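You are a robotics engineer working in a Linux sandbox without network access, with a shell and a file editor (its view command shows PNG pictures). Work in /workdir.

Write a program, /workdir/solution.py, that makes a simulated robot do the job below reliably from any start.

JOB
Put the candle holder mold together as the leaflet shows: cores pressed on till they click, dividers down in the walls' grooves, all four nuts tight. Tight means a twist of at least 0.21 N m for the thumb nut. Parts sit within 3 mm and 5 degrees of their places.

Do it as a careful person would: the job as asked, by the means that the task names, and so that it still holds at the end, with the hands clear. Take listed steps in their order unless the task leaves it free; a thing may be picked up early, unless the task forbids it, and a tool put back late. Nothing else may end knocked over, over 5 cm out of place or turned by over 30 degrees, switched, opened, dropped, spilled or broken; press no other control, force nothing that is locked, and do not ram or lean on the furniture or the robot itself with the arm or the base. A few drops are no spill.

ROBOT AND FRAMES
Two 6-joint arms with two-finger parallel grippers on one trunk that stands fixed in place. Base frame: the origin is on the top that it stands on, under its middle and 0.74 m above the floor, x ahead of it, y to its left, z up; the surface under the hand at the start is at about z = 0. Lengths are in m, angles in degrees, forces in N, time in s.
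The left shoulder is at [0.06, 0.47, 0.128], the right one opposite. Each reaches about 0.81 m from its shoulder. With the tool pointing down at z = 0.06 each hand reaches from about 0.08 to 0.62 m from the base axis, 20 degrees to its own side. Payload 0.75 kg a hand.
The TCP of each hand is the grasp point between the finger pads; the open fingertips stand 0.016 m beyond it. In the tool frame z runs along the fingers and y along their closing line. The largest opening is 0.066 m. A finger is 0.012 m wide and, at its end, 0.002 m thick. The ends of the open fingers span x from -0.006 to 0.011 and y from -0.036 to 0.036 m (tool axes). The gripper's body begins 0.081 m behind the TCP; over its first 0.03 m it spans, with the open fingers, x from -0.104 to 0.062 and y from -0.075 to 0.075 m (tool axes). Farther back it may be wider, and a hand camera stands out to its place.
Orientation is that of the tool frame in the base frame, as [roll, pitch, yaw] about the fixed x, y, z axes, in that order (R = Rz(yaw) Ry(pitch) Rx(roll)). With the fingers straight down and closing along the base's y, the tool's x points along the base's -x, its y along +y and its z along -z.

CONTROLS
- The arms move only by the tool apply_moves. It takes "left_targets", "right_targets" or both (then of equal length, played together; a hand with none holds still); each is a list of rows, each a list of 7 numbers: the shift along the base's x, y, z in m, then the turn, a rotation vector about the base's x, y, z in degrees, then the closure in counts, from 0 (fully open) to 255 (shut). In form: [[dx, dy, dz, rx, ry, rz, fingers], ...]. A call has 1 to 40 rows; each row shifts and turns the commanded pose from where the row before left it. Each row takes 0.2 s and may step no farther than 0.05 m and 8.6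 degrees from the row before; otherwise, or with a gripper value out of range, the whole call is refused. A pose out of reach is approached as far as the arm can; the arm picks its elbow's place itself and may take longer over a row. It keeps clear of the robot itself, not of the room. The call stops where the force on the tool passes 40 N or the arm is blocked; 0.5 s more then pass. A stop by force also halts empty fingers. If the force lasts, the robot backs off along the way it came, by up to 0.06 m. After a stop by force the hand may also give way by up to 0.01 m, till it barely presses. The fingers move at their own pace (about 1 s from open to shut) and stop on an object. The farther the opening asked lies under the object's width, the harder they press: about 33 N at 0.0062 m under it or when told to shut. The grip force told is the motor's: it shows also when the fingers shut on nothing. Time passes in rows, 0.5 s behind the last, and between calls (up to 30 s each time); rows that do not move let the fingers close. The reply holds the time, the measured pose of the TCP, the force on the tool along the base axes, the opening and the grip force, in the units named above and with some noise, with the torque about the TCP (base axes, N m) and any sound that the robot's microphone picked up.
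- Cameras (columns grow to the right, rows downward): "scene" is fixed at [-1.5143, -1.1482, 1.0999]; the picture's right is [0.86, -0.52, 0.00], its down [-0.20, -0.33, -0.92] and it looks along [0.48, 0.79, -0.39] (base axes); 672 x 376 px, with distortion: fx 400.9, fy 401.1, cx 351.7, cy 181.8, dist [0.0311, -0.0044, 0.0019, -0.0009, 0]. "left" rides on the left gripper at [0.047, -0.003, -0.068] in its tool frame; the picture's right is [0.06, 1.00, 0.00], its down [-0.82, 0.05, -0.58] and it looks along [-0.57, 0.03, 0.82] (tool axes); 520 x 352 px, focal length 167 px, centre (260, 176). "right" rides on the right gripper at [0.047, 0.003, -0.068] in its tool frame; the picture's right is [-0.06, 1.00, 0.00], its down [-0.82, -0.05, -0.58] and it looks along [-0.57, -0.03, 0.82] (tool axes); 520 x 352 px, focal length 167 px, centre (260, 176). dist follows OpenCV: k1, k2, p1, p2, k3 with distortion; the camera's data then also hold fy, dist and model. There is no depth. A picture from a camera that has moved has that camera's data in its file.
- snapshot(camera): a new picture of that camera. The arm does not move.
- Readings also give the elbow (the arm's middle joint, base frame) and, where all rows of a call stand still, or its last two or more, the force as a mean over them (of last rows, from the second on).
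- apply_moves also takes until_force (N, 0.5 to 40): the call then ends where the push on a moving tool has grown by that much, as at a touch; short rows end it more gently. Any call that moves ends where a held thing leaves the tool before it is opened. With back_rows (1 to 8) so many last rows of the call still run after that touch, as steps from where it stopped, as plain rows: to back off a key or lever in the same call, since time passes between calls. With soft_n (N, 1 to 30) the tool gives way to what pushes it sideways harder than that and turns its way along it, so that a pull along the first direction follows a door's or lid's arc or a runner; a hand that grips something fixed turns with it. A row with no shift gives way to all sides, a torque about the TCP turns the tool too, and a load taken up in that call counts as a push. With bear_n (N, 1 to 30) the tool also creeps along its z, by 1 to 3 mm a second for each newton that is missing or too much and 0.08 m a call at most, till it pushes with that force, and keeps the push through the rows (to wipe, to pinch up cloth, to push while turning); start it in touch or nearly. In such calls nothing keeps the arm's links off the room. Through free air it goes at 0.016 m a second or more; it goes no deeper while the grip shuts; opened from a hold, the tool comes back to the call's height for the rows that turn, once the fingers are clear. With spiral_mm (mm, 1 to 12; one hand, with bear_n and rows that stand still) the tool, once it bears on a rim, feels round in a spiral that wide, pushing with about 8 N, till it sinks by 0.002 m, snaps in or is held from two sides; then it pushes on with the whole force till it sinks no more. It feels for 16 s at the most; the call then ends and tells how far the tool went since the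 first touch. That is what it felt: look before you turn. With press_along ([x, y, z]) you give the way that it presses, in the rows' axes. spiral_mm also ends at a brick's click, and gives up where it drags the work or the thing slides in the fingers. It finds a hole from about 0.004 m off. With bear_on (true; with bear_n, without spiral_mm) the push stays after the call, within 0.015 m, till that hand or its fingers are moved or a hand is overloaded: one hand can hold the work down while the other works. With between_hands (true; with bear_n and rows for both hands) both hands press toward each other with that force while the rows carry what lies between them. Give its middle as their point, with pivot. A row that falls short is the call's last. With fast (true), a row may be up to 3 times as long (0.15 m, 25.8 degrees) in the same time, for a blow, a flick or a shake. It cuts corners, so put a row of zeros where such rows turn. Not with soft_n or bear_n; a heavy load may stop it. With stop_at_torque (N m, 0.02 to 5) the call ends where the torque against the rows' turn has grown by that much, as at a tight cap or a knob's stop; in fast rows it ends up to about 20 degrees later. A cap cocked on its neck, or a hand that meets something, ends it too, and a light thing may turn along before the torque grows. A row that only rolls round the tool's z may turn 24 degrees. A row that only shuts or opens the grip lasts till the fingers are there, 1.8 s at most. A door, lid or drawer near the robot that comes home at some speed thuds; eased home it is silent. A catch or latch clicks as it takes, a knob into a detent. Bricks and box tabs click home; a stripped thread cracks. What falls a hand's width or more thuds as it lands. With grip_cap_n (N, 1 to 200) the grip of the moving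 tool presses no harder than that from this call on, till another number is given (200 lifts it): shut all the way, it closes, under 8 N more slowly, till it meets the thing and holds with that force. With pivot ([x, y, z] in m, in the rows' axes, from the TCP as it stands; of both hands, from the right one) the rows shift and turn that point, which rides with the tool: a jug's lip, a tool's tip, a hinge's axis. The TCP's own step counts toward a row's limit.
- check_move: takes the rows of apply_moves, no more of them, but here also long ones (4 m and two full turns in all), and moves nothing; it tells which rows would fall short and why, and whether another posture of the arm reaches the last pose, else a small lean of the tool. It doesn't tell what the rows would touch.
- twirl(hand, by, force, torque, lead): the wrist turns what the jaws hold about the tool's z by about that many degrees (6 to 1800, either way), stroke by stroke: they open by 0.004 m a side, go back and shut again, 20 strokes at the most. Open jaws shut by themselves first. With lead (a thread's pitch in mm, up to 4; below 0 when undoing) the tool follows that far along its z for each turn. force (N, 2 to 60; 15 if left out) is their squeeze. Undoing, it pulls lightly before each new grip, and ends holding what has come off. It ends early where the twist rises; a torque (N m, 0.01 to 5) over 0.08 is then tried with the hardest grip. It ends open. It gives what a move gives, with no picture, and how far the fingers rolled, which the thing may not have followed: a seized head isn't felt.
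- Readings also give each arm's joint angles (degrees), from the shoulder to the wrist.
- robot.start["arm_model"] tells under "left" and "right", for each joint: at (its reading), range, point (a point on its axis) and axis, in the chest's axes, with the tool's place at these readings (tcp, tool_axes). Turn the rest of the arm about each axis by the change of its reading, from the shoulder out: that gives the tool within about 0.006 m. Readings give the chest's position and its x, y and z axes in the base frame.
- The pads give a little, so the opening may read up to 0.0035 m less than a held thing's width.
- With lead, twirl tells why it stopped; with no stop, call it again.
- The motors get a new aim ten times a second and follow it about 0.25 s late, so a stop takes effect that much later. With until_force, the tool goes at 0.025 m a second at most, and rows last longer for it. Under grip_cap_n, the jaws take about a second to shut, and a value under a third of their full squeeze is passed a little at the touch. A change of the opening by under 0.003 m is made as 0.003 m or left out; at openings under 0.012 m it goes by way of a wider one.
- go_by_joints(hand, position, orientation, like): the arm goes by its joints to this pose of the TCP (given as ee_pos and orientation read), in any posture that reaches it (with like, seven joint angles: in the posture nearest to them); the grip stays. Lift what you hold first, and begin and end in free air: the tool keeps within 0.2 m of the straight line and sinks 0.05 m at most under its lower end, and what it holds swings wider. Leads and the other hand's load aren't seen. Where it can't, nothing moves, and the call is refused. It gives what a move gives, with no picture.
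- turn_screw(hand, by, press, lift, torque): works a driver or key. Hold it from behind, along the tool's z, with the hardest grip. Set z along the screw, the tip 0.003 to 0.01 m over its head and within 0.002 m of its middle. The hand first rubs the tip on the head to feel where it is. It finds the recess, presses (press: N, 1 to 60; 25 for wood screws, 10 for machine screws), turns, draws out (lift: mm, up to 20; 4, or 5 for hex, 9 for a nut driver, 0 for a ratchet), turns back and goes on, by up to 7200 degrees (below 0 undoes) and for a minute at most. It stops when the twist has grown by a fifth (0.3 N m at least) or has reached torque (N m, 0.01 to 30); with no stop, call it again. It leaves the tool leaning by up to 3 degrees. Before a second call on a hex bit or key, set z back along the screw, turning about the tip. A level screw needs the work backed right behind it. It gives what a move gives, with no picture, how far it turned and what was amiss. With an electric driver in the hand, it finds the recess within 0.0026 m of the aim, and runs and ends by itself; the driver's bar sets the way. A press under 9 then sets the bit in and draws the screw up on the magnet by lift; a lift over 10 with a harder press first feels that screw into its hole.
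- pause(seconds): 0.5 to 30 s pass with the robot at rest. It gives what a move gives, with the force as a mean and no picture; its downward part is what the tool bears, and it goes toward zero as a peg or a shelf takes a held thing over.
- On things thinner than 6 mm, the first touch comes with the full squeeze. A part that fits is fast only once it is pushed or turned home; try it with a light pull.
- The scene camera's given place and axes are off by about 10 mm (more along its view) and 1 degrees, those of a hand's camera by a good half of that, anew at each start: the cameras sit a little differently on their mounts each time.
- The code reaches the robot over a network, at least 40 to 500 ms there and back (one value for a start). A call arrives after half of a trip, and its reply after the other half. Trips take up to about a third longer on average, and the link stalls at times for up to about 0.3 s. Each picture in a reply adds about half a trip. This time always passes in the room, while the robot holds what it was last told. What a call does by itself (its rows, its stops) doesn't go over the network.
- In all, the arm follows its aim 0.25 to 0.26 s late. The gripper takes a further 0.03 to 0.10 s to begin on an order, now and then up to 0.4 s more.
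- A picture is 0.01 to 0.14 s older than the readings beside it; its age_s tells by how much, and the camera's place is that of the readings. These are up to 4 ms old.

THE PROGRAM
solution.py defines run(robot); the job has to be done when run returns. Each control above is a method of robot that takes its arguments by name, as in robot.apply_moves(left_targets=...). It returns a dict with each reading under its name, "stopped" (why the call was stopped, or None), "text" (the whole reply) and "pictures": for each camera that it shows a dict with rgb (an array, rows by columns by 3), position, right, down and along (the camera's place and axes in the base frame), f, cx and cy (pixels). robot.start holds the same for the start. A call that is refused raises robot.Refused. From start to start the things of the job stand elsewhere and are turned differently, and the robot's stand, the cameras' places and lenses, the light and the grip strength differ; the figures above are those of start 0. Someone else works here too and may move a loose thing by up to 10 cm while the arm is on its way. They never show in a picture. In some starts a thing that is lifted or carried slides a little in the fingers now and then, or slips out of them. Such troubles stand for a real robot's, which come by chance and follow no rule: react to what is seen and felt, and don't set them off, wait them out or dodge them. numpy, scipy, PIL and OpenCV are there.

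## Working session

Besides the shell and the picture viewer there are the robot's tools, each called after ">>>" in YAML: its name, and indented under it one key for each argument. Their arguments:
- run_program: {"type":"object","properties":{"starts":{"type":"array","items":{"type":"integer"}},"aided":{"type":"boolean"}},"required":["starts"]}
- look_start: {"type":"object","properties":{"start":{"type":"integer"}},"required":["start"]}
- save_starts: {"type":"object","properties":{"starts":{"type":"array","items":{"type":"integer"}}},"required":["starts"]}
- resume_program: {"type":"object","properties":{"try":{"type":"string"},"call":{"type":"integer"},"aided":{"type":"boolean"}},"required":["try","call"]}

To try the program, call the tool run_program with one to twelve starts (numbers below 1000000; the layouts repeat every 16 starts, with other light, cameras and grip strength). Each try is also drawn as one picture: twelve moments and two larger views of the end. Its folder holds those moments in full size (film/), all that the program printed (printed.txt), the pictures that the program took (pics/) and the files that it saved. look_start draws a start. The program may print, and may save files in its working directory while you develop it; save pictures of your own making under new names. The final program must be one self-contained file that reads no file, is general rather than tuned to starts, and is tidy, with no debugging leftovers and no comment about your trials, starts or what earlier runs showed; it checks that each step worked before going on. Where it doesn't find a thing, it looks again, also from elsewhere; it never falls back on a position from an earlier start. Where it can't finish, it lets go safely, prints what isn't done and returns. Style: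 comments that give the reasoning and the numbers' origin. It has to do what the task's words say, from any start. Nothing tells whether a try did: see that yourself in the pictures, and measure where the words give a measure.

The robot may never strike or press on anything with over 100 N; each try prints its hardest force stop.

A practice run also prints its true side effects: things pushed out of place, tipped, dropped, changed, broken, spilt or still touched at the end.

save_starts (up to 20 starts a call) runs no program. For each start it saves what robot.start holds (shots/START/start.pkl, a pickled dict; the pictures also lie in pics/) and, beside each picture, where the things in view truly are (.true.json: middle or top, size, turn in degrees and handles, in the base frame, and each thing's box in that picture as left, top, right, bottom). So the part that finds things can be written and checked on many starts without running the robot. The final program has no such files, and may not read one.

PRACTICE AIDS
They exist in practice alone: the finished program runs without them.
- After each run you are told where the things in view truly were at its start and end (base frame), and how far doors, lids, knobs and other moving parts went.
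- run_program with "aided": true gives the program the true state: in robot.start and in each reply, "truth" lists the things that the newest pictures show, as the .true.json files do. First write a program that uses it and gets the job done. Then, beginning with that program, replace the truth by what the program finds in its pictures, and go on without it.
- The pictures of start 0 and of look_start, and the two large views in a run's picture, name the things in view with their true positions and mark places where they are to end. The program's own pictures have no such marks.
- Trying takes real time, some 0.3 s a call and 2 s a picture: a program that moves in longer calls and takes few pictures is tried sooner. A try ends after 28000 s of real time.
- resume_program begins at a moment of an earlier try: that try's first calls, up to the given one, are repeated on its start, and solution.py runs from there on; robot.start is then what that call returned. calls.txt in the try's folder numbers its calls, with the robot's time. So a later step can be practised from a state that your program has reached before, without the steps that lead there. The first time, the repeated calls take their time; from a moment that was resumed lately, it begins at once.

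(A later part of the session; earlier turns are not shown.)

```bash
cd /workdir && cat src/c_vision.py src/d_arm.py
```

```text
# -------------------------------------------------------------------------- vision

TABLE_COLOUR = np.array([170.0, 150.0, 116.0])   # pictures are balanced to this paper colour
EDGE_NOISE = 0.4                                  # px
EDGE_SWELL = 0.25                                 # px
EDGE_BIAS = 0.18                                  # px; blur spreads light toward the dark side


class View:
    """One hand camera picture with the pose that the robot reported for it."""

    def __init__(self, arm, picture, opening):
        self.arm, self.opening, self.raw = arm, opening, picture["rgb"]
        self.focal = picture["f"]
        self.centre = np.array([picture["cx"], picture["cy"]]) - 0.5   # pixels count from their middle
        axes = np.array([picture["right"], picture["down"], picture["along"]]).T
        self.reported = frame(turn(turn_vector(axes)), picture["position"])
        self.update()

    def update(self):
        """Work out the true poses and the fingers' mask from the arm's present calibration."""
        arm = self.arm
        self.joints = arm.joints_for(arm.reading_behind(self.reported))
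        self.tool, self.motions = arm.forward(self.joints + arm.offsets)
        self.camera = self.tool @ arm.mount
        mask = np.zeros(self.raw.shape[:2], np.uint8)
        for s in (-1, 1):
            corners = self.project(carry(inverse(arm.mount), finger_outline(self.opening, s)))
            cv2.fillPoly(mask, [np.round(corners).astype(np.int32)], 1)
        self.fingers = cv2.dilate(mask, np.ones((2 * arm.mask_margin + 1,) * 2, np.uint8))

    def colours(self, pixels):
        """Balanced colours at an array of fractional pixel positions."""
        pixels = np.float32(pixels).reshape(len(pixels), -1, 2)
        values = cv2.remap(np.float32(self.raw), pixels, None, cv2.INTER_LINEAR,
                           borderMode=cv2.BORDER_REPLICATE)
        return values * self.arm.balance

    def project(self, points):
        return points[:, :2] / np.maximum(points[:, 2:], 1e-3) * self.focal + self.centre

    def shows(self, pixels, behind_fingers=False):
        height, width = self.fingers.shape
        column, row = np.moveaxis(np.round(np.clip(pixels, -1, 1e4)).astype(int), -1, 0)
        inside = (column >= 1) & (column < width - 1) & (row >= 1) & (row < height - 1)
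        if behind_fingers:
            return inside
        return inside & (self.fingers[row * inside, column * inside] == 0)

    def hidden(self, points, solids):
        """Which points (camera axes) lie behind one of the solids, grown by 1 mm."""
        hidden = np.zeros(len(points), bool)
        for pose, half, _ in solids:
            local = inverse(pose) @ self.camera
            rays = points @ local[:3, :3].T + 1e-12
            ends = (np.array([-1, 1])[:, None, None] * (half + 0.001) - local[:3, 3]) / rays
            enter, leave = ends.min(axis=0).max(axis=1), ends.max(axis=0).min(axis=1)
            hidden |= (enter < leave) & (enter < 0.985) & (leave > 0)
        return hidden


class Sighting:
    """Where a model's edges truly run in a view, sought across each edge within `reach` px."""

    def __init__(self, view, edges, local, reach, solids=(), on_fingers=False):
        self.view = view
        points = carry(local, edges[:, :3])
        pixels = view.project(points)
        tangent, outward = (view.project(points + 1e-4 * edges[:, i:i + 3] @ local[:3, :3].T) - pixels
                            for i in (3, 6))
        normals = tangent[:, ::-1] * [1, -1] / (np.linalg.norm(tangent, axis=1)[:, None] + 1e-12)
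        normals *= np.sign(np.sum(normals * outward, axis=1))[:, None]
        seen = (points[:, 2] > 0.02) & view.shows(pixels, on_fingers) & ~view.hidden(points, solids)
        self.expected = int(seen.sum())
        edges, pixels, normals = edges[seen], pixels[seen], normals[seen]
        found, offsets = self.search(edges[:, 9:], pixels, normals, reach, on_fingers)
        self.points, self.normals = edges[found, :3], normals[found]
        self.pixels = (pixels + offsets[:, None] * normals)[found]

    def search(self, contrast, pixels, normals, reach, on_fingers):
        if not len(pixels):
            return np.zeros(0, bool), np.zeros(0)
        steps = np.arange(-reach - 1.5, reach + 1.6, 0.5)
        path = pixels[:, None] + steps[:, None] * normals[:, None]
        colours = self.view.colours(path)
        profile = np.sum(colours * contrast[:, None, :3], axis=2)
        clear = self.view.shows(path, on_fingers)
        fall = (profile[:, :-4] - profile[:, 4:]) / 2 * (clear[:, :-4] & clear[:, 4:])
        fall = np.where(contrast[:, 3:] > 0, np.abs(fall), fall)
        steps, rows = steps[2:-2], np.arange(len(pixels))
        # The strongest peak wins, with a mild preference for one near the expected place.
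        peaks = (fall[:, 1:-1] >= fall[:, :-2]) & (fall[:, 1:-1] > fall[:, 2:])
        best = 1 + np.argmax(peaks * fall[:, 1:-1] / (1 + (steps[1:-1] / reach) ** 2), axis=1)
        before, top, after = (fall[rows, best + i] for i in (-1, 0, 1))
        found = peaks[rows, best - 1] & (top > 1) & (before > 0) & (after > 0)
        offsets = steps[best] + 0.25 * (before - after) / np.minimum(before - 2 * top + after, -1e-6)
        inner, outer = (colours[rows, best + i].mean(axis=1) + 1 for i in (0, 4))
        return found, offsets - EDGE_BIAS * np.tanh(2 * np.log(inner / outer))

    def misses(self, local):
        """Distances (px) from the model's edges to those found, and their slopes for a step of it."""
        points, normals = carry(local, self.points), self.normals
        depth = np.maximum(points[:, 2:], 1e-3)
        misses = np.sum((self.view.project(points) - self.pixels) * normals, axis=1)
        slope = np.c_[normals, -np.sum(normals * points[:, :2], axis=1)[:, None] / depth]
        slope = slope * self.view.focal / depth @ local[:3, :3]
        return misses, np.c_[slope, np.cross(self.points, slope)]


def edge_weights(misses, scale):
    return 1 / (scale * (1 + (misses / (2 * scale)) ** 2)) ** 2


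def sight(view, part, pose, reach, around=(), member=None):
    """The edges of a part at this pose, or of one of its riders, in the part's own frame."""
    local = inverse(view.camera) @ pose
    seat = member.seat if member in part.riders else np.eye(4)
    edges = (member or part).edges(inverse(local @ seat)[:3, 3])
    edges[:, :9] = (edges[:, :9].reshape(-1, 3) @ seat[:3, :3].T).reshape(-1, 9)
    edges[:, :3] += seat[:3, 3]
    return Sighting(view, edges, local, reach, solids_of(around, but=member or part))


class Fit:
    """The pose of a part that best explains its edges in some views, given a first guess.

    The parts `around` may hide it; `members` are those of it and its riders that count."""

    def __init__(self, part, views, guess, covariance, reaches, around=(), members=None):
        prior, pose = np.linalg.inv(covariance), guess
        for reach in reaches:
            sightings = [sight(view, part, pose, reach, around, member)
                         for view in views for member in members or [part]]
            swells = np.zeros(len(sightings))
            for round_ in range(1, 6):
                scale = max(EDGE_NOISE, reach / round_ ** 2)
                information, pull, self.matched = prior.copy(), prior @ step_between(guess, pose), 0
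                for i, sighting in enumerate(sightings):
                    misses, slopes = sighting.misses(inverse(sighting.view.camera) @ pose)
                    weights = edge_weights(misses - swells[i], scale)
                    # Blur swells or shrinks a whole outline a little, which must not pass for nearness.
                    blend = weights / (weights.sum() + EDGE_SWELL ** -2)
                    swells[i] = blend @ misses
                    information += (slopes.T * weights) @ (slopes - blend @ slopes)
                    pull += (slopes.T * weights) @ (misses - swells[i])
                    self.matched += int(np.sum(np.abs(misses - swells[i]) < 0.9))
                pose = nudge(pose, -np.linalg.solve(information, pull))
        self.pose, self.covariance = pose, np.linalg.inv(information)
        self.expected = sum(sighting.expected for sighting in sightings)
        self.share = self.matched / max(self.expected, 1)

    def good(self, least=14, share=0.6):
        return self.matched >= least and self.share >= share


def camera_doubt(view, pose, shift, angle):
    """What doubt about the camera's pose means for the pose of a thing that it sees."""
    lever = adjoint(inverse(pose) @ view.camera)
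    return lever @ spread(shift, shift, angle, angle) @ lever.T


def colour_mask(view, kind):
    """Pixels with a kind's colour; the limits lie between the parts' and the paint spots'."""
    red, green, blue = np.moveaxis(cv2.blur(view.raw, (2, 2)) * view.arm.balance + 1, -1, 0)
    grey = (blue > 0.86 * red) & (blue < 1.35 * red) & (np.abs(red + blue - 2 * green) < 0.2 * green)
    if kind in ROUND:
        red = np.where(view.raw[..., 0] > 248, 1.25 * red, red)   # their lit tops overexpose
    if kind == "core":
        return (red > 1.55 * green) & (blue > 1.05 * green) & (red > 60)
    if kind == "nut":
        return (red > 1.3 * green) & (blue < 0.63 * green) & (red > 80)
    if kind == "divider":
        return (red < 0.8 * green) & (blue > 1.25 * green) & (blue > 60)
    if kind == "wall":
        return grey & (green > 185)
    if kind == "plate":
        return (blue > 0.86 * red) & (red < 1.3 * green) & (blue < 1.4 * green) & (green < 105)
    return grey


# The map of the table: all that either arm can reach, in 2 mm cells (rows along x).
CELL, MAP_CORNER, MAP_SHAPE = 0.002, np.array([-0.06, -0.66]), (400, 660)


def from_above(views, kind, height, doubt=1.0):
    """Evidence (-1..1, 0 where unseen) that a kind's colour lies in each cell at this height.

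    Only what truly lies at that height falls on the same cell in every view, so a view
    that speaks against a cell counts `doubt` times as much as one that speaks for it."""
    cells = np.moveaxis(np.indices(MAP_SHAPE), 0, -1).reshape(-1, 2) * CELL + MAP_CORNER
    points = np.c_[cells, np.full(len(cells), height)]
    votes, weights = np.zeros(len(cells)), np.zeros(len(cells))
    for view in views:
        local = carry(inverse(view.camera), points)
        pixels, distance = view.project(local), np.linalg.norm(local, axis=1)
        steep = (view.camera[2, 3] - height) / distance
        seen = (local[:, 2] > 0.02) & (steep > 0.35) & view.shows(pixels)
        column, row = np.round(pixels[seen]).astype(int).T
        weight = steep[seen] / distance[seen]
        votes[seen] += weight * np.where(colour_mask(view, kind)[row, column], 1, -doubt)
        weights[seen] += weight
    return np.float32(np.clip(votes / (weights + 1e-9), -1, 1).reshape(MAP_SHAPE))


def stencil(size, yaw, round_):
    """Weights that score 1 where evidence fills a part's top and is absent just around it."""
    band = 0.008
    radius = int(math.hypot(size[0] / 2 + band, size[1] / 2 + band) / CELL) + 1
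    x, y = np.mgrid[-radius:radius + 1, -radius:radius + 1] * CELL
    along, across = x * math.cos(yaw) + y * math.sin(yaw), y * math.cos(yaw) - x * math.sin(yaw)
    outside = (np.hypot(x, y) - size[0] / 2 if round_ else
               np.maximum(np.abs(along) - size[0] / 2, np.abs(across) - size[1] / 2))
    inner, around = outside <= 0, (outside > 0.001) & (outside <= band)
    return np.float32(inner / inner.sum() - around / around.sum()) / 2


def best_matches(evidence, size, round_, count, least=0.3):
    """The places (x, y, yaw) where a top face of this size fits the evidence best."""
    yaws = [0.0] if round_ else np.arange(0, 180, 3) * DEG
    score, best_yaw = np.full(MAP_SHAPE, -1, np.float32), np.zeros(MAP_SHAPE)
    for yaw in yaws:
        layer = cv2.filter2D(evidence, -1, stencil(size, yaw, round_), borderType=cv2.BORDER_CONSTANT)
        best_yaw[layer > score] = yaw
        score = np.maximum(score, layer)
    matches = []
    while len(matches) < count and score.max() > least:
        cell = np.unravel_index(np.argmax(score), MAP_SHAPE)
        matches.append((*(np.array(cell) * CELL + MAP_CORNER), best_yaw[cell]))
        blot = (cell[::-1], (max(size[1], 0.03) * 1.6 / CELL, size[0] * 1.6 / CELL), -best_yaw[cell] / DEG)
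        cv2.ellipse(score, tuple(np.float64(item).tolist() for item in blot), -1, -1)
    return matches


def face_grooves(wall, views):
    """Turn the wall's frame so that +y is the side whose top edge has the dark notches."""
    inset = SIZE["wall"][1] / 2 - GROOVE_DEPTH / 2
    darker = []
    for view in views:
        for x in GROOVE_X:
            spots = [(x + dx, s * inset, SIZE["wall"][2]) for s in (1, -1) for dx in (0, -0.01, 0.01)]
            local = carry(inverse(view.camera) @ wall.pose, spots)
            pixels = view.project(local)
            if view.shows(pixels).all() and local[0, 2] > 0.02:
                light = view.colours(pixels).mean(axis=(1, 2)).reshape(2, 3)
                notch = light[:, 1:].mean(axis=1) - light[:, 0]
                darker.append((notch[0] - notch[1]) / local[0, 2])
    if sum(darker) < 0:
        wall.pose = wall.pose @ upright(0, 0, 0, math.pi)


def detect(kind, views, around=(), floor=0.0):
    """All parts of a kind that stand upright on `floor` in these views, the surest first."""
    evidence = from_above(views, kind, floor + SIZE[kind][2], 1 if kind == "plate" else 3)
    found = []
    for x, y, yaw in best_matches(evidence, SIZE[kind], kind in ROUND, COUNT[kind] + 3):
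        part = Part(kind, upright(x, y, floor, yaw))
        covariance = spread(0.01, 0.002, 0.2 * DEG, 3 * DEG)
        fit = Fit(part, views, part.pose, covariance, (5, 3, 2), around)
        if fit.good(share=0.55) and all(gap(fit.pose, other.pose) > 0.015 for _, other in found):
            part.pose = fit.pose
            if kind == "wall":
                face_grooves(part, views)
            found.append((fit.share, part))
    return [part for _, part in sorted(found, key=lambda item: -item[0])]


# --------------------------------------------------------------------- calibration

# Expected sizes of the joints' offsets, and of a camera's shift and turn on its mount.
OFFSET_SPREAD = np.array([1.0, 0.4, 0.4, 2.5, 2.5, 2.5]) * DEG
MOUNT_SPREAD = np.r_[[0.006] * 3, [0.7 * DEG] * 3]


def adjust(arms, sightings, parts, reach):
    """Least squares over both arms' joint offsets and camera mounts and the parts' places.

    `sightings` pairs each Sighting with its part, or with None for the hand's own fingers."""
    level = [0, 1, 5]   # a standing part can only shift in x and y and turn about z
    first = {thing: 12 * i for i, thing in enumerate(arms)}
    first.update({part: 12 * len(arms) + 3 * i for i, part in enumerate(parts)})
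    spreads = np.r_[np.tile(np.r_[OFFSET_SPREAD, MOUNT_SPREAD], len(arms)),
                    np.tile([0.02, 0.02, 0.2], len(parts))]
    for round_ in range(1, 6):
        state = np.concatenate([np.r_[arm.offsets, step_between(arm.nominal_mount, arm.mount)]
                                for arm in arms] + [np.zeros(3 * len(parts))])
        information, pull = np.diag(spreads ** -2.0), state / spreads ** 2
        for sighting, part in sightings:
            view, arm = sighting.view, sighting.view.arm
            tool, motions = arm.forward(view.joints + arm.offsets)
            local = inverse(tool @ arm.mount) @ part.pose if part else inverse(arm.mount)
            misses, slopes = sighting.misses(local)
            columns = np.zeros((len(misses), len(spreads)))
            columns[:, first[arm] + 6:first[arm] + 12] = -slopes @ adjoint(inverse(local))
            if part:
                columns[:, first[arm]:first[arm] + 6] = -slopes @ adjoint(inverse(part.pose)) @ motions
                columns[:, first[part]:first[part] + 3] = slopes[:, level]
            weighted = columns.T * edge_weights(misses, max(EDGE_NOISE, reach / round_ ** 2))
            information += weighted @ columns
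            pull += weighted @ misses
        change = -np.linalg.solve(information, pull)
        for arm in arms:
            arm.offsets = arm.offsets + change[first[arm]:first[arm] + 6]
            arm.mount = nudge(arm.mount, change[first[arm] + 6:first[arm] + 12])
        for part in parts:
            part.pose = part.pose @ upright(*np.insert(change[first[part]:first[part] + 3], 2, 0))


def finger_sightings(views, reach):
    return [(Sighting(view, finger_edges(view.opening), inverse(view.arm.mount), reach, on_fingers=True),
             None) for view in views]


def refine_calibration(arms, views, parts, reaches):
    for reach in reaches:
        sightings = finger_sightings(views, reach) + [
            (sight(view, part, part.pose, reach, parts), part) for view in views for part in parts]
        adjust(arms, sightings, parts, reach)
        for view in views:
            view.update()


# ------------------------------------------------------------------------- the arms

# Each joint is a spring with friction, as step tests of the joints show: it stays put while
# it lies within HOLD of where the spring wants it, and trails by DRAG while it moves.
HOLD = np.array([0.35, 0.80, 0.60, 0.30, 0.35, 0.40]) * DEG
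DRAG = np.array([0.22, 0.55, 0.37, 0.08, 0.08, 0.15]) * DEG
STIFFNESS = np.array([200.0, 200.0, 200.0, 40.0, 40.0, 40.0])   # N m / rad
# The longest distance from shoulder to wrist is 0.606 m; sag and friction need the rest.
WRIST_REACH = 0.594


def lean_and_yaw(rotation):
    """Split a tool's orientation into its lean from straight down and its turn about z."""
    axis = np.cross(-UP, rotation[:, 2])
    sine = np.linalg.norm(axis)
    lean = axis / (sine + 1e-12) * math.atan2(sine, -rotation[2, 2])
    return lean, yaw_of(turn(-lean) @ rotation @ TOOL_DOWN)


def tool_pose(position, yaw, pitch=0.0):
    """The tool with its camera looking toward `yaw`, the fingers pitched that way by `pitch`."""
    return frame(turn(yaw * UP) @ turn([0, -pitch, 0]) @ TOOL_DOWN, position)


def pose_in(reply, side):
    roll, pitch, yaw = np.radians(reply[side + "_orientation"])
    return frame(turn(yaw * UP) @ turn([0, pitch, 0]) @ turn([roll, 0, 0]), reply[side + "_ee_pos"])


class Arm(Chain):
    """One arm with its camera.  Poses outside this class are true ones, not readings."""

    def __init__(self, robot, side):
        super().__init__(side)
        self.robot, self.side = robot, side
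        self.offsets, self.closure, self.snaps = np.zeros(6), 0, 0
        self.balance, self.mask_margin, self.pairs = np.ones(3), 16, []
        self.note(robot.start)
        self.drag = DRAG
        self.rest = self.joints   # the readings at which the joints' springs would be slack
        self.nominal_mount = self.mount = np.eye(4)
        self.shift = np.zeros(3)
        self.pairs.append((self.reading, View(self, robot.start["pictures"][side], 0).reported))
        self.relate_camera()
        self.mount = self.nominal_mount

    def note(self, reply):
        self.reply, self.reading = reply, pose_in(reply, self.side)
        self.joints = self.joints_for(self.reading)
        self.opening = reply[self.side + "_gripper_width"]
        self.force = np.array(reply[self.side + "_force"])  # DEV
        self.snaps += "snap" in reply["text"]
        return reply

    @property
    def tool(self):
        return self.forward(self.joints + self.offsets)[0]

    def relate_camera(self):
        """The reported camera rides on the reported tool, plus a small fixed shift in the base."""
        slopes = np.concatenate([np.c_[tool[:3, :3], np.eye(3)] for tool, _ in self.pairs]
                                + [np.c_[np.zeros((3, 3)), 0.2 * np.eye(3)]])
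        spans = np.concatenate([camera[:3, 3] - tool[:3, 3] for tool, camera in self.pairs] + [np.zeros(3)])
        place, self.shift = np.split(np.linalg.lstsq(slopes, spans, rcond=None)[0], 2)
        rotation = np.mean([tool[:3, :3].T @ camera[:3, :3] for tool, camera in self.pairs], axis=0)
        self.nominal_mount = frame(turn(turn_vector(rotation)), place)

    def reading_behind(self, camera):
        return upright(*-self.shift) @ camera @ inverse(self.nominal_mount)

    def look(self):
        view = View(self, self.robot.snapshot(camera=self.side)["pictures"][self.side], self.opening)
        self.pairs.append((self.reading, view.reported))
        return view

    def reaches(self, pose, roll_margin=12 * DEG):
        joints = self.joints_for(pose) - self.offsets
        margin = np.r_[[4 * DEG] * 5, roll_margin]
        return (np.all(joints > JOINT_LOW + margin) and np.all(joints < JOINT_HIGH - margin)
                and joints[4] > 20 * DEG and np.linalg.norm(self.wrist(pose)) < WRIST_REACH)

    def path(self, goal, step):
        """Poses on a straight line to the goal; the hand turns the way that its last joint allows."""
        start = self.tool
        (lean, yaw), (end_lean, end_yaw) = lean_and_yaw(start[:3, :3]), lean_and_yaw(goal[:3, :3])
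        change = self.sense * (self.joints_for(goal) - self.joints - self.offsets)
        rough = change[0] - change[5]
        swing = rough + wrap(end_yaw - yaw - rough)
        shift = goal[:3, 3] - start[:3, 3]
        angle = math.hypot(swing, np.linalg.norm(end_lean - lean))
        count = math.ceil(max(np.linalg.norm(shift) / step, angle / (6 * DEG), 1))
        # Rows at both ends are shorter, which spares a held part the jolt.
        shares = np.cumsum([0.5] + [1] * (count - 1) + [0.5]) / count if count > 1 else [1.0]
        return [frame(turn(lean + s * (end_lean - lean)) @ turn((yaw + s * swing) * UP) @ TOOL_DOWN,
                      start[:3, 3] + s * shift) for s in shares]

    def aim(self, rest):
        """The commanded pose under which gravity lets the arm hang at these joint readings."""
        elbow = UPPER_ARM[0] * math.cos(rest[1]) + UPPER_ARM[2] * math.sin(rest[1])
        forearm = FOREARM * math.sin(rest[1] + rest[2])
        # Degrees of sag per m of lever, fitted to commands and readings.
        sag = np.array([0, 1.5 * forearm + 4.0 * elbow, 2.4 * forearm, 0, 0, 0]) * DEG
        return self.forward(rest - sag)[0]

    def drive(self, rests, **options):
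        """Play one row for each of these rest points."""
        for first in range(0, len(rests), 40):
            batch = rests[first:first + 40]
            aims = [self.aim(rest) for rest in [self.rest, *batch]]
            rows = [np.r_[b[:3, 3] - a[:3, 3], turn_vector(b[:3, :3] @ a[:3, :3].T) / DEG].tolist()
                    + [self.closure] for a, b in zip(aims, aims[1:])]
            self.note(self.robot.apply_moves(**{self.side + "_targets": rows}, **options))
            self.rest = batch[-1]
            if self.reply["stopped"]:
                self.rest = self.joints
                if "stop_at_torque" not in options or "torque" not in self.reply["stopped"]:
                    raise Trouble(f"the {self.side} arm stopped: {self.reply['stopped']}")
                return

    def track(self, goals, step):
        """Joint readings along straight lines through the goals."""
        start = self.joints
        track = [start]
        for goal in goals:
            track += [self.joints_for(pose) - self.offsets for pose in self.path(goal, step)]
            self.joints = track[-1]
        self.joints = start
        return track

    def move(self, *goals, step=0.03, touching=False):
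        """Go to the goals in turn, leading each joint by its drag.

        The lead is taken back at the end, so that the arm does not creep on."""
        track = self.track(goals, step)
        rests, lead = [], np.zeros(6)
        for before, joints in zip(track, track[1:]):
            lead = np.clip(lead + 4 * (joints - before), -self.drag, self.drag)
            rests.append(joints + lead)
        self.drive(rests + [rests[-1]] * 2 + [track[-1]])
        if not touching:
            # Where a sliding joint came to rest tells how far off its spring and drag are reckoned.
            slid = np.abs(track[-1] - track[max(0, len(track) - 5)]) > 0.3 * DEG
            miss = slid * np.clip(self.joints - track[-1], -HOLD, HOLD)
            self.drag = np.clip(self.drag - 0.12 * miss * np.sign(lead), DRAG / 2, HOLD)
            self.rest = self.joints + np.clip(self.rest + 0.7 * miss - self.joints, -HOLD, HOLD)

    def error(self, goal):
        return goal[:3, 3] - self.tool[:3, 3]

    def press(self, force, point=(0, 0, 0)):
        """Let the joints' springs push a point of the tool downward from where it is."""
        tool, motions = self.forward(self.joints + self.offsets)
        rise = motions[2] + np.cross(motions[3:].T, carry(tool, point))[:, 2]
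        rest = self.joints - force * rise / STIFFNESS
        self.drive(list(np.linspace(self.rest, rest, 4)[1:]) + [rest] * 2)

    def set_opening(self, opening, **options):
        self.closure = int(round(255 * (1 - np.clip(opening / FULL_OPENING, 0, 1))))
        self.drive([self.rest], **options)
```

```bash
cd /workdir && cat src/e_survey.py src/f_plan.py src/g_bench.py lib/hooks.py
```

```text
# -------------------------------------------------------------------------- survey

# Tool places (x, |y|, pitch) at 0.24 m height from which each arm sees its half of the table.
SURVEY = ((0.26, 0.38, 0), (0.42, 0.37, 14), (0.42, 0.17, 14), (0.29, 0.13, 0), (0.16, 0.21, -4))
SURVEY_HEIGHT = 0.24
# Hand turn against the arm's direction, height and pitch for the calibration pictures.
CALIBRATION = ((-120, 0.21, 0), (-60, 0.15, -12), (0, 0.14, 12), (55, 0.22, 10), (120, 0.16, -6))


def park_pose(arm):
    return tool_pose((0.24, -0.42 * arm.sense, SURVEY_HEIGHT), 0)


def survey(arm):
    views = []
    arm.set_opening(FULL_OPENING)
    for x, y, pitch in SURVEY:
        arm.move(tool_pose((x, -y * arm.sense, SURVEY_HEIGHT), 0, pitch * DEG), step=0.04)
        views.append(arm.look())
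    arm.move(park_pose(arm), step=0.04)
    return views


def balance_colours(arm, views):
    """Scale the channels so that the brown paper on the table has its standard colour."""
    pixels = np.concatenate([view.raw[:140:2, ::2].reshape(-1, 3) for view in views]) + 1.0
    red, green, blue = pixels.T
    paper = (red > green) & (red < 1.35 * green) & (blue > 0.6 * green) & (blue < 0.9 * green)
    arm.balance = TABLE_COLOUR / np.median(pixels[paper & (green > 70)], axis=0)


def find_mount(arm, views):
    """Place the camera on the hand by the fingers' edges, which are the same in every picture."""
    blend = copy.copy(views[0])
    blend.raw = np.percentile([view.raw for view in views], 75, axis=0)
    for reach in (28, 16, 8, 4, 2):
        adjust([arm], finger_sightings([blend], reach), [], reach)
    arm.mask_margin = 3
    for view in views:
        view.update()


def calibration_views(arm, plate):
    """Look at the plate with the hand turned all ways: that tells each joint's offset apart."""
    views, toward = [], plate.pose[:3, 3] - arm.shoulder
    for roll, height, pitch in CALIBRATION:
        yaw = math.atan2(toward[1], toward[0]) + arm.sense * roll * DEG
        pose = tool_pose((0, 0, height), yaw, pitch * DEG)
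        ray = pose[:3, :3] @ [-0.3, 0, 1]   # the middle of the picture's free part
        eye = carry(pose, arm.mount[:3, 3])
        pose[:2, 3] = plate.pose[:2, 3] - (eye - ray * eye[2] / ray[2])[:2]
        pose[0, 3] = np.clip(pose[0, 3], 0.2, 0.36)   # clear of the mast and of the leaflet
        while not arm.reaches(raised(pose, 0.02), 0) and abs(pose[1, 3]) < 0.3:
            pose[1, 3] -= 0.01 * arm.sense
        arm.move(pose, step=0.04)
        views.append(arm.look())
    arm.move(park_pose(arm), step=0.04)
    return views


def rough_plate(views):
    matches = best_matches(from_above(views, "plate", SIZE["plate"][2]), SIZE["plate"], False, 1, 0.2)
    if not matches:
        raise Trouble("the base plate is not in sight")
    x, y, yaw = matches[0]
    return Part("plate", upright(x, y, 0, yaw))


def calibrate_on_plate(arms, views, plate):
    """Match the plate in each view by itself, from coarse to fine; returns the views that agree."""
    for shift, angle, reaches in ((0.015, 4 * DEG, (26, 14, 7, 3)), (0.008, 2 * DEG, (14, 7, 3)),
                                  (0.003, 0.5 * DEG, (5, 3))):
        sightings = finger_sightings(views, 3)
        for view in views:
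            fit = Fit(plate, [view], plate.pose, camera_doubt(view, plate.pose, shift, angle), reaches)
            if fit.good(60, 0.7):
                sightings.append((sight(view, plate, fit.pose, 2), plate))
        for reach in (24, 3):
            adjust(arms, sightings, [plate], reach)
        for view in views:
            view.update()
    return [sighting.view for sighting, part in sightings if part]


def find_leaflet(views):
    """The leaflet's easel as a solid.  Seen from above, its foot is where the white paper begins."""
    width, slope, height, depth = 0.42, 20 * DEG, 0.29, 0.08   # an A3 sheet, leaning back
    evidence = from_above(views, "paper", 0.005)
    evidence[:int((0.44 - MAP_CORNER[0]) / CELL)] = -1   # the grey plate and walls lie nearer
    strip = 0.03
    return [(upright(x, y, 0, wrap(2 * yaw - math.pi) / 2) @ upright(-strip / 2, 0)
             @ frame(turn([0, slope, 0])) @ upright(depth / 2, 0, height / 2),
             np.array([depth, width, height]) / 2, False)
            for x, y, yaw in best_matches(evidence, (width, strip), False, 5, 0.2)
            if x < 0.63 and abs(y) < 0.2 and abs(yaw - math.pi / 2) < 25 * DEG][:1]


# ------------------------------------------------------------------------ planning

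def lattice(*spans):
    """Points at most 0.03 apart that fill a box."""
    axes = [np.linspace(low, high, math.ceil((high - low) / 0.03) + 1) for low, high in spans]
    return np.stack(np.meshgrid(*axes), -1).reshape(-1, 3)


# The hand behind the fingers, in the tool frame: rail, camera, motor box and wrist.
HAND_BODY = np.concatenate([lattice((-0.03, 0.03), (-0.08, 0.08), (-0.115, -0.07)),
                            lattice((0.03, 0.065), (-0.015, 0.015), (-0.095, -0.065)),
                            lattice((-0.12, -0.04), (-0.033, 0.033), (-0.15, -0.095)),
                            lattice((-0.04, 0.04), (-0.04, 0.04), (-0.22, -0.16))])
# The table, then the robot itself: the mast's foot, joint and column, and the arms' bases.
FIXTURES = [(upright(0.3, 0, -0.058), np.array([1, 1, 0.05]), False),
            (upright(0, 0, 0.02), np.array([0.056, 0.056, 0.025]), True),
            (upright(0, 0, 0.08), np.array([0.044, 0.044, 0.035]), True),
            (frame(turn([0, -12 * DEG, 0]), (-0.04, 0, 0.3)), np.array([0.022, 0.022, 0.2]), True),
            (upright(0.06, 0.47, 0.09), np.array([0.065, 0.065, 0.09]), True),
            (upright(0.06, -0.47, 0.09), np.array([0.065, 0.065, 0.09]), True)]
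TRAVEL_HEIGHT = STUD_TOP + 0.022   # of the lowest point of the hand and its load

PAD = np.array([0.002, 0, 0.011])   # where the finger pads press, in the tool frame
# The pads' height on each part: the fingertips then clear the table, the rack and the cores.
PAD_HEIGHT = {"core": 0.009, "nut": 0.008, "wall": 0.027, "divider": 0.028}
# The room between a part and each finger while the hand comes to it, and while it leaves.
COMING, LEAVING = 0.009, 0.005
LEANS = np.array([0, -10, 10, -18, 18, -25, 25, -32, 32]) * DEG
# The turns about the vertical after which a part is the same as before.
SPINS = {"core": np.arange(18) * 20 * DEG, "nut": np.arange(18) * 20 * DEG,
         "wall": [0.0], "divider": [0.0, math.pi]}


def hand_points(opening):
    fingers = [(x, s * y, TIP_Z - h) for h in (0, 0.008, 0.016, 0.028, 0.042, 0.06) for s in (-1, 1)
               for x in np.linspace(-0.004 - 0.33 * h, 0.010 + 0.2 * h, 3)
               for y in (opening / 2, opening / 2 + 0.003 + 0.43 * h)]
    return np.r_[fingers, HAND_BODY]


def part_points(part):
    x, y, z = part.size
    return lattice((-x / 2, x / 2), (-y / 2, y / 2), (0, z))


def aloft(pose, points):
    """The pose raised until these points of it pass over everything on the table."""
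    return raised(pose, max(0.0, TRAVEL_HEIGHT - carry(pose, points)[:, 2].min()))


def grip_pose(kind, flip, lean):
    """The tool in a part's frame.  It can lean only about the line on which the fingers close."""
    pad = PAD * [kind != "nut", 1, 1]   # a nut lies on the wrist's axis
    return tool_pose((0, 0, PAD_HEIGHT[kind] + 0.003 * abs(math.sin(lean))), flip, lean) @ upright(*-pad)


class Obstacles:
    def __init__(self, solids):
        self.into = np.array([inverse(pose)[:3] for pose, _, _ in solids])
        self.half = np.array([half for _, half, _ in solids])[:, :, None]
        self.round = np.array([round_ for _, _, round_ in solids])

    def gaps(self, points):
        """The distance from each solid to the nearest of the points."""
        local = np.abs(self.into[:, :, :3] @ points.T + self.into[:, :, 3:])
        local[self.round, 0] = np.hypot(local[self.round, 0], local[self.round, 1])
        local[self.round, 1] = 0
        return np.sqrt(np.sum(np.maximum(local - self.half, 0) ** 2, axis=1).min(axis=1))

    def crowding(self, points, margin=0.014):
        """0 where all is farther off than the margin, and 1 for each solid that is touched."""
        return np.sum(np.maximum(1 - self.gaps(points) / margin, 0) ** 2)


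def stance_cost(arm, tool, hand, load, obstacles):
    """How awkward a tool pose is: stretched, folded, twisted or hemmed in.  Infinite if impossible."""
    high = aloft(tool, load)
    if not (arm.reaches(high) and arm.reaches(tool)):
        return math.inf
    points = carry(tool, hand)
    if obstacles.gaps(points).min() < 0.002:
        return math.inf
    reach, roll = np.linalg.norm(arm.wrist(high)), abs(arm.joints_for(tool)[5])
    return ((max(reach - 0.55, 0) / 0.05) ** 2 + (max(0.24 - reach, 0) / 0.08) ** 2
            + 0.2 * (roll / JOINT_HIGH[5]) ** 2 + 4 * obstacles.crowding(points))


def stances(arms, part, pose, room, obstacles, leans=LEANS):
    """For each arm and grip, the least cost of holding the part at this pose, and the spin for it."""
    table, hand = {}, hand_points(part.size[1] + 2 * room)
    for flip in (0.0, math.pi) if part.kind == "wall" else (0.0,):
        for lean in leans:
            grip = grip_pose(part.kind, flip, lean)
            load = carry(inverse(grip), part_points(part))
            # Leaning forward lowers the camera, which then judges places less well.
            strain = (lean / (20 * DEG)) ** 2 * (0.6 if lean > 0 else 0.3)
            for arm in arms:
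                cost, spin = min(
                    (stance_cost(arm, pose @ upright(0, 0, 0, spin) @ grip, hand, load, obstacles), spin)
                    for spin in SPINS[part.kind])
                if cost < math.inf:
                    table[arm, flip, lean] = cost + strain, spin
    return table


class Transfer:
    """The cheapest way for one hand to take a part from one table of stances to another."""

    def __init__(self, part, source, target, place):
        self.part, self.cost = part, math.inf
        for key in source:
            if key in target and source[key][0] + target[key][0] < self.cost:
                self.cost, self.arm = source[key][0] + target[key][0], key[0]
                self.grip, self.spin = grip_pose(part.kind, *key[1:]), source[key][1]
                self.place = place @ upright(0, 0, 0, target[key][1])


def free_spots(part, obstacles):
    """Poses on the bare table between the arms where the part could stand for a while."""
    yaws = [0.0] if part.kind in ROUND else np.arange(4) * 45 * DEG
    spots = [upright(x, y, 0, yaw) for x in np.arange(0.12, 0.45, 0.035)
             for y in np.arange(-0.28, 0.29, 0.035) for yaw in yaws]
    return [spot for spot in spots if obstacles.gaps(carry(spot, part_points(part)))[1:].min() > 0.018]


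def route(arm, goal, points, obstacles):
    """Way points to a goal: up, across and down; by way of the open middle if turning needs room."""
    start, end = aloft(arm.tool, points), aloft(goal, points)
    ways = [[start, end]]
    for x, y in ((0.27, 0.12), (0.27, 0.22), (0.27, 0.33), (0.2, 0.25)):
        hubs = [frame(pose[:3, :3], (x, -y * arm.sense, pose[2, 3])) for pose in (start, end)]
        if all(arm.reaches(hub, 0) for hub in hubs):
            ways.append([start, *hubs, end])

    def cost(way):
        track = arm.track(way, 0.03)[len(arm.track(way[:1], 0.03)):]
        return sum(0.002 + obstacles.crowding(carry(arm.forward(joints + arm.offsets)[0], points), 0.02)
                   for joints in track)
    return min(ways, key=cost) + [goal]


# ----------------------------------------------------------- keeping track of things

class Bench:
    """The arms, and what is known of the things on the table."""

    def __init__(self, robot):
        self.arms = [Arm(robot, side) for side in ("left", "right")]
        self.plate, self.loose, self.leaflet, self.rack = None, [], [], []
        self.busy = None   # the arm that is out of its parking place

    @property
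    def parts(self):
        return [self.plate, *self.plate.riders, *self.loose]

    def fitted(self, *kinds):
        return [rider for rider in self.plate.riders if rider.kind in kinds]

    def obstacles(self, but=None, clutter=False):
        solids = FIXTURES + self.leaflet + self.rack + solids_of(self.parts, but)
        if clutter:
            # Clear cups, hard to see and 0.11 m high, may stand beyond the farthest part.
            edge = max([0.525] + [part.pose[0, 3] + 0.06 for part in self.loose])
            solids.append((upright(edge + 0.2, 0, 0.05), np.array([0.2, 0.7, 0.06]), False))
        return Obstacles(solids)

    def travel(self, arm, goal, load=None):
        """Take the hand to a pose over the top of everything, once the other hand has made way."""
        if self.busy is not arm:
            self.park()
        self.busy, points = arm, hand_points(FULL_OPENING)
        if load:
            points = np.r_[points, carry(inverse(arm.tool) @ load.pose, part_points(load))]
        arm.move(*route(arm, goal, points, self.obstacles(but=load)), step=0.016 if load else 0.03)

    def park(self):
        if self.busy:
            self.travel(self.busy, park_pose(self.busy))
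        self.busy = None

    def calibrate(self):
        """Find the cameras on the hands, the joints' offsets, and everything on the table."""
        views = []
        for arm in self.arms:
            arm.move(park_pose(arm))
        for arm in self.arms:
            own = survey(arm)
            balance_colours(arm, own)
            find_mount(arm, own)
            views += own
        self.plate = rough_plate(views)
        for arm in self.arms:
            views += calibration_views(arm, self.plate)
            on_mount = step_between(arm.nominal_mount, arm.mount)
            arm.relate_camera()
            arm.mount = nudge(arm.nominal_mount, on_mount)
        for view in views:
            view.update()
        calibrate_on_plate(self.arms, views, self.plate)
        self.find_loose(views)
        refine_calibration(self.arms, views, self.parts, (3, 2))
        self.leaflet = find_leaflet(views)

    def find_loose(self, views):
        self.loose = []
        for kind in ("wall", "core", "nut", "divider"):
            found = []
            for floor in (RACK_FLOOR, 0.0) if kind == "divider" else (0.0,):
                found += [part for part in detect(kind, views, self.parts, floor)
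                          if all(gap(part.pose, other.pose) > 0.015 for other in found + self.fitted(kind))
                          and abs(part.pose[2, 3] - floor) < 0.003]
            for part in found[:COUNT[kind] - len(self.fitted(kind))]:
                part.put(part.level_pose())
                self.loose.append(part)
        # The rack is a block 0.018 m high with a slot every 0.036 m.
        self.rack += [(part.pose @ upright(0, 0, 0.003), np.array([0.031, 0.018, 0.009]), False)
                      for part in self.loose if part.floor == RACK_FLOOR]
        log('loose', [(p.kind, (p.pose[:3, 3] * 1e3).round().tolist()) for p in self.loose])  # DEV
        log_truth(self)  # DEV

    def find_mold(self, views):
        """Try the plate where it was, where its colour is, and under any wall that stands that high."""
        before, guesses = self.plate.level_pose(), []
        evidence = from_above(views, "plate", PLATE_TOP)
        guesses += [upright(x, y, 0, yaw) for x, y, yaw in best_matches(evidence, SIZE["plate"], False, 1, 0.1)]
        for wall in detect("wall", views, floor=PLATE_TOP) if self.fitted("wall") else ():
            guesses.append(wall.level_pose() @ inverse(SEATS["wall"][0]))
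        fits = []
        for guess in [before] + guesses:
            if guess[:3, 0] @ before[:3, 0] < 0:
                guess = guess @ upright(0, 0, 0, math.pi)
            self.plate.put(guess)
            fits.append(Fit(self.plate, views, guess, spread(0.01, 0.001, 0.1 * DEG, 3 * DEG), (8, 4, 2),
                            self.plate.riders, [self.plate] + self.fitted("core", "wall")))
        best = max(fits, key=lambda fit: fit.matched)
        self.plate.put(best.pose if best.good(100, 0.5) else before)
        log('find_mold', [(f.matched, f.expected) for f in fits], best.pose[:2, 3] * 1e3)  # DEV

    def take_stock(self):
        """Look over the whole table anew, after something was not where it should be."""
        self.park()
        views = [view for arm in self.arms for view in survey(arm)]
        self.find_mold(views)
        self.find_loose(views)

    def locate(self, view, part, shift=0.004, members=None):
        """Correct a standing part's place by a near view, in which it is known to about `shift`."""
        if part is self.plate and not members:
            members = [part] + self.fitted("core", "wall")
        guess = part.level_pose()
        covariance = (spread(shift, 0.0005, 0.05 * DEG, shift / 0.2)
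                      + camera_doubt(view, guess, 0.0005, 0.15 * DEG))
        fit = Fit(part, [view], guess, covariance, (10, 5, 3, 2) if shift > 0.002 else (4, 3, 2),
                  self.parts, members)
        log_fit('locate', part, guess, fit)  # DEV
        if fit.good():
            part.put(fit.pose)
        return fit


# ---- dev hooks
np.set_printoptions(precision=1,suppress=True,linewidth=200)
DEVR=[None]; SHOTS=[]
def log(*a):
    if DEVR[0]: DEVR[0].say(*a)
    else: print(*a)
def log_fit(tag,part,guess,fit):
    d=step_between(guess,fit.pose); sd=np.sqrt(np.diag(fit.covariance))
    log('   ',tag,part.kind,d[:3]*1e3,d[3:]/DEG,f'{fit.matched}/{fit.expected}','sd',sd[:3]*1e3,'' if fit.good() else 'BAD')
def state(a,tag,goal=None):
    log('  ',tag,a.side,'tcp',a.tool[:3,3]*1e3,'' if goal is None else f'err {a.error(goal)*1e3}','F',a.force,'op',round(a.opening*1e3,1),'t',a.reply['time_s'])
def keep(bench,view,tag,part=None):
    import dev,pickle
    R=DEVR[0]
    if R is None: return
    cv2.imwrite(f'v{R.n:04d}_{tag}.jpg',dev.draw(view,bench.parts,2,reach=2),[1,85])
    v=copy.copy(view); v.arm=copy.copy(view.arm); v.arm.robot=None; v.arm.reply=None; v.arm.pairs=[]
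    with open('shots.pkl','ab') as f: pickle.dump((R.n,tag,v,bench.parts,part,R.truth),f)
    if part is not None and R.truth:
        T=[t for t in R.truth if dev.KIND.get(t['name'])==part.kind]; P=[t for t in R.truth if dev.KIND.get(t['name'])=='plate']
        if T and P:
            mid=carry(part.pose,(0,0,part.size[2]/2)); t=min(T,key=lambda t:np.linalg.norm(t['centre']-mid))
            pm=carry(bench.plate.pose,(0,0,.0375))
            log('       est-truth (rel plate)',((mid-pm)-(np.array(t['centre'])-P[0]['centre']))*1e3,'tilt',t['tilt'],'plate',P[0]['centre'],P[0]['yaw'])
def dev_run(robot,job=None):
    import dev,traceback
    DEVR[0]=R=dev.Logged(robot)
    try: (job or run)(R)
    except Exception: R.say(traceback.format_exc()); print('CRASH')
def log_truth(bench):
    import dev
    R=DEVR[0]
    if not R or not R.truth: return
    for t in R.truth:
        k=dev.KIND.get(t['name'])
        if k and k!='plate' and not any(p.kind==k and np.linalg.norm(carry(p.pose,(0,0,p.size[2]/2))-t['centre'])<.016 for p in bench.parts): log('UNSEEN',k,t['centre'],'tilt',t['tilt'],'yaw',t['yaw'])
```

```bash
cd /workdir && for s in 33 38 37; do echo == $s; grep -E 'EXP|TROUBLE|Traceback|wrench' runs/018_start$s/log.txt | cut -c1-260; done
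```

```text
== 33
[122] wrench right -160.0 160.0
[182] EXP nut 0 right 343.0
[191] EXP 0 1 None 329.0 g0.02 0.28/27.2 0.48/27.4 0.13/27.2
[200] EXP 0 1 None 328.0 g0.02 0.21/27.7 0.38/27.4 0.16/27.4
[209] EXP 0 5 None 328.0 g0.02 0.17/27.0 0.27/26.0 0.24/23.4
[218] TROUBLE the nut is not where its stud was
[245] wrench right -160.0 160.0
[258] EXP nut 1 right 328.0
[265] EXP 3 2 0.12 328.0 g-0.01 -0.39/27.4 STOP@1
[272] EXP 3 2 0.16 328.0 g-0.01 -0.40/27.4 STOP@2
[279] EXP 3 2 0.2 328.0 g-0.07 -0.39/27.4 STOP@1
[286] EXP 3 2 0.24 328.0 g-0.05 -0.22/27.4 STOP@2
[295] EXP 3 2 0.28 328.0 g0.02 -0.27/27.2 STOP@3
[302] EXP 3 2 0.32 328.0 g0.01 -0.15/27.4 STOP@3
[309] EXP 3 2 0.36 328.0 g-0.07 -0.30/27.4 STOP@5
[316] EXP 3 2 0.4 327.0 g0.04 -0.01/27.4 STOP@5
[325] EXP 3 5 None 327.0 g-0.06 0.39/27.9 0.21/27.6 0.43/27.7
[334] EXP 0 5 None 327.0 g-0.06 0.37/27.6 0.20/26.8 -0.04/24.9
[351] wrench right -160.0 160.0
[411] EXP nut 2 right 56.0
[420] EXP 3 5 None 40.0 g0.10 0.45/27.4 0.27/27.9 0.29/27.4
[429] EXP 3 5 None 39.0 g-0.02 0.36/27.4 0.37/27.9 0.29/27.4
[438] EXP 3 5 None 39.0 g-0.01 0.31/27.4 0.34/27.9 0.24/27.4
[447] EXP 5 5 None 39.0 g-0.01 0.33/27.2 0.41/27.7 0.36/27.0
[456] EXP 5 5 None 38.0 g0.00 0.39/27.4 0.36/27.9 0.23/27.4
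[465] EXP 1.5 5 None 38.0 g0.02 0.32/27.4 0.33/27.9 0.16/27.4
[474] EXP 0 5 None 38.0 g-0.01 0.34/27.4 0.32/27.7 0.33/27.0
[493] wrench left 160.0 -160.0
[556] EXP nut 3 left 353.0
[559] EXP twirl 0.2 ['strokes: 2', 'stopped: the twist at the wrist rose to the torque asked for'] 0.0770522675892362
[563] EXP angle 344.0
[566] EXP twirl 0.25 ['strokes: 2', 'stopped: the twist at the wrist rose to the torque asked for'] 0.07873722292443214
[570] EXP angle 343.0
[575] EXP twirl 0.3 ['fingers rolled: 60.0', 'strokes: 1'] 0.07655590152257702
[579] EXP angle 343.0
[582] EXP twirl 0.4 ['fingers rolled: 60.0', 'strokes: 1'] 0.07733601616442184
[586] EXP angle 343.0
[595] EXP 3 5 None 337.0 g0.03 0.38/27.4 0.43/27.9 0.18/27.7
[604] EXP 3 5 None 336.0 g0.02 0.14/27.6 0.37/27.7 0.19/27.7
[623] wrench left 160.0 -160.0
[684] EXP nut 4 left 197.0
[691] EXP twirl 0.2 ['strokes: 2', 'stopped: the twist at the wrist rose to the torque asked for'] 0.07725991865567666
[695] EXP angle 183.0
[698] EXP twirl 0.25 ['strokes: 2', 'stopped: the twist at the wrist rose to the torque asked for'] 0.07768205755693539
[702] EXP angle 181.0
[707] EXP twirl 0.3 ['fingers rolled: 60.0', 'strokes: 1'] 0.0779277481487905
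[711] EXP angle 181.0
[718] EXP twirl 0.4 ['fingers rolled: 60.0', 'strokes: 2'] 0.07818419772133217
[722] EXP angle 179.0
[733] EXP 3 5 None 176.0 g0.01 0.35/27.7 0.18/27.7 0.43/27.6
[742] EXP 3 5 None 176.0 g-0.05 0.35/27.7 0.23/27.7 0.43/27.6
== 38
[74] TROUBLE the wall is not where it was
[150] wrench right -160.0 160.0
[211] EXP nut 0 right 119.0
[220] EXP 0 1 None 102.0 g-0.03 0.33/28.1 0.11/27.3 0.46/27.3
[229] EXP 0 1 None 101.0 g-0.02 0.44/27.3 0.19/27.3 0.17/26.5
[238] EXP 0 5 None 100.0 g0.01 0.41/27.3 0.11/27.7 0.30/26.9
[249] EXP 0 5 None 99.0 g0.01 0.35/27.3 0.35/27.7 0.26/26.9
[258] EXP 3 1 None 98.0 g-0.01 0.31/27.3 0.37/28.1 0.17/27.3
[267] EXP 3 1 None 97.0 g0.00 0.28/27.3 0.37/28.1 0.17/27.7
[276] EXP 3 5 None 97.0 g0.00 0.15/27.3 0.37/28.1 0.17/27.7
[285] EXP 3 5 None 97.0 g0.00 0.24/27.3 0.35/27.7 0.18/27.7
[294] EXP 3 14 None 97.0 g0.00 0.16/27.7 0.34/28.1 0.16/27.7
[311] wrench right -160.0 160.0
[372] EXP nut 1 right 308.0
[379] EXP 3 2 0.12 306.0 g-0.15 -0.18/27.7 STOP@2
[388] EXP 3 2 0.16 303.0 g0.01 -0.22/27.7 STOP@3
[395] EXP 3 2 0.2 300.0 g0.02 -0.24/28.1 STOP@4
[402] EXP 3 2 0.24 297.0 g-0.03 -0.18/28.1 STOP@3
[411] EXP 3 2 0.28 292.0 g0.07 -0.09/27.3 STOP@25
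[418] EXP 3 2 0.32 291.0 g0.04 -0.15/27.7 STOP@2
[427] EXP 3 2 0.36 289.0 g0.01 -0.03/27.3 STOP@31
[438] EXP 3 2 0.4 287.0 g0.01 -0.20/27.3 STOP@2
[449] EXP 3 5 None 287.0 g0.08 0.34/28.1 0.23/27.3 0.37/28.1
[458] EXP 0 5 None 287.0 g0.04 0.34/27.7 0.31/26.9 0.08/24.2
[479] wrench left 160.0 -160.0
[549] EXP nut 2 left 286.0
[558] EXP 3 5 None 270.0 g-0.07 0.20/27.7 0.43/27.3 0.35/28.1
[567] EXP 3 5 None 269.0 g-0.04 0.34/28.1 0.28/27.3 0.33/28.1
[576] EXP 3 5 None 269.0 g0.02 0.35/28.1 0.23/27.3 0.38/28.1
[585] EXP 5 5 None 269.0 g0.02 0.33/28.1 0.23/27.3 0.39/27.7
[594] EXP 5 5 None 268.0 g0.03 0.38/28.1 0.23/27.3 0.37/27.7
[603] EXP 1.5 5 None 267.0 g-0.02 0.37/27.7 0.35/26.9 0.04/24.6
[614] EXP 0 5 None 267.0 g0.03 0.37/27.7 0.22/26.9 0.07/24.6
[653] wrench left 160.0 -160.0
[716] EXP nut 3 left 222.0
[719] EXP twirl 0.2 ['strokes: 2', 'stopped: the twist at the wrist rose to the torque asked for'] 0.07648108888656163
[723] EXP angle 212.0
[726] EXP twirl 0.25 ['strokes: 2', 'stopped: the twist at the wrist rose to the torque asked for'] 0.07832483610779578
[730] EXP angle 212.0
[737] EXP twirl 0.3 ['fingers rolled: 60.0', 'strokes: 2'] 0.07724442836825121
[741] EXP angle 211.0
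[744] EXP twirl 0.4 ['fingers rolled: 60.0', 'strokes: 1'] 0.07765646077572291
[748] EXP angle 211.0
[757] EXP 3 5 None 206.0 g-0.02 0.46/27.3 0.40/28.1 0.34/26.9
[768] EXP 3 5 None 206.0 g-0.04 0.36/27.3 0.30/28.1 0.21/27.3
== 37
[120] wrench right -160.0 150.0
[190] EXP nut 0 right 110.0
[199] EXP 0 1 None 92.0 g0.02 0.36/27.0 0.53/27.2 0.35/26.8
[208] TROUBLE the nut is not where its stud was
[235] wrench right -160.0 150.0
[248] EXP nut 1 right 87.0
[257] EXP 3 2 0.12 87.0 g-0.02 -0.41/27.2 STOP@2
[268] EXP 3 2 0.16 87.0 g-0.05 -0.39/27.2 STOP@1
[275] EXP 3 2 0.2 87.0 g-0.01 -0.34/27.2 STOP@1
[282] EXP 3 2 0.24 87.0 g0.02 -0.45/27.2 STOP@2
[289] EXP 3 2 0.28 87.0 g-0.03 -0.42/27.2 STOP@2
[296] EXP 3 2 0.32 87.0 g-0.02 -0.36/27.2 STOP@3
[305] EXP 3 2 0.36 87.0 g-0.06 -0.29/27.2 STOP@3
[312] EXP 3 2 0.4 87.0 g0.00 -0.30/27.2 STOP@3
[321] EXP 3 5 None 86.0 g0.04 0.49/27.8 0.21/27.6 0.55/27.6
[330] TROUBLE the nut is not where its stud was
[357] wrench right -160.0 150.0
[370] EXP nut 2 right 86.0
[379] EXP 3 5 None 86.0 g-0.01 0.52/27.4 0.34/27.8 0.61/27.2
[390] TROUBLE the nut is not where its stud was
```

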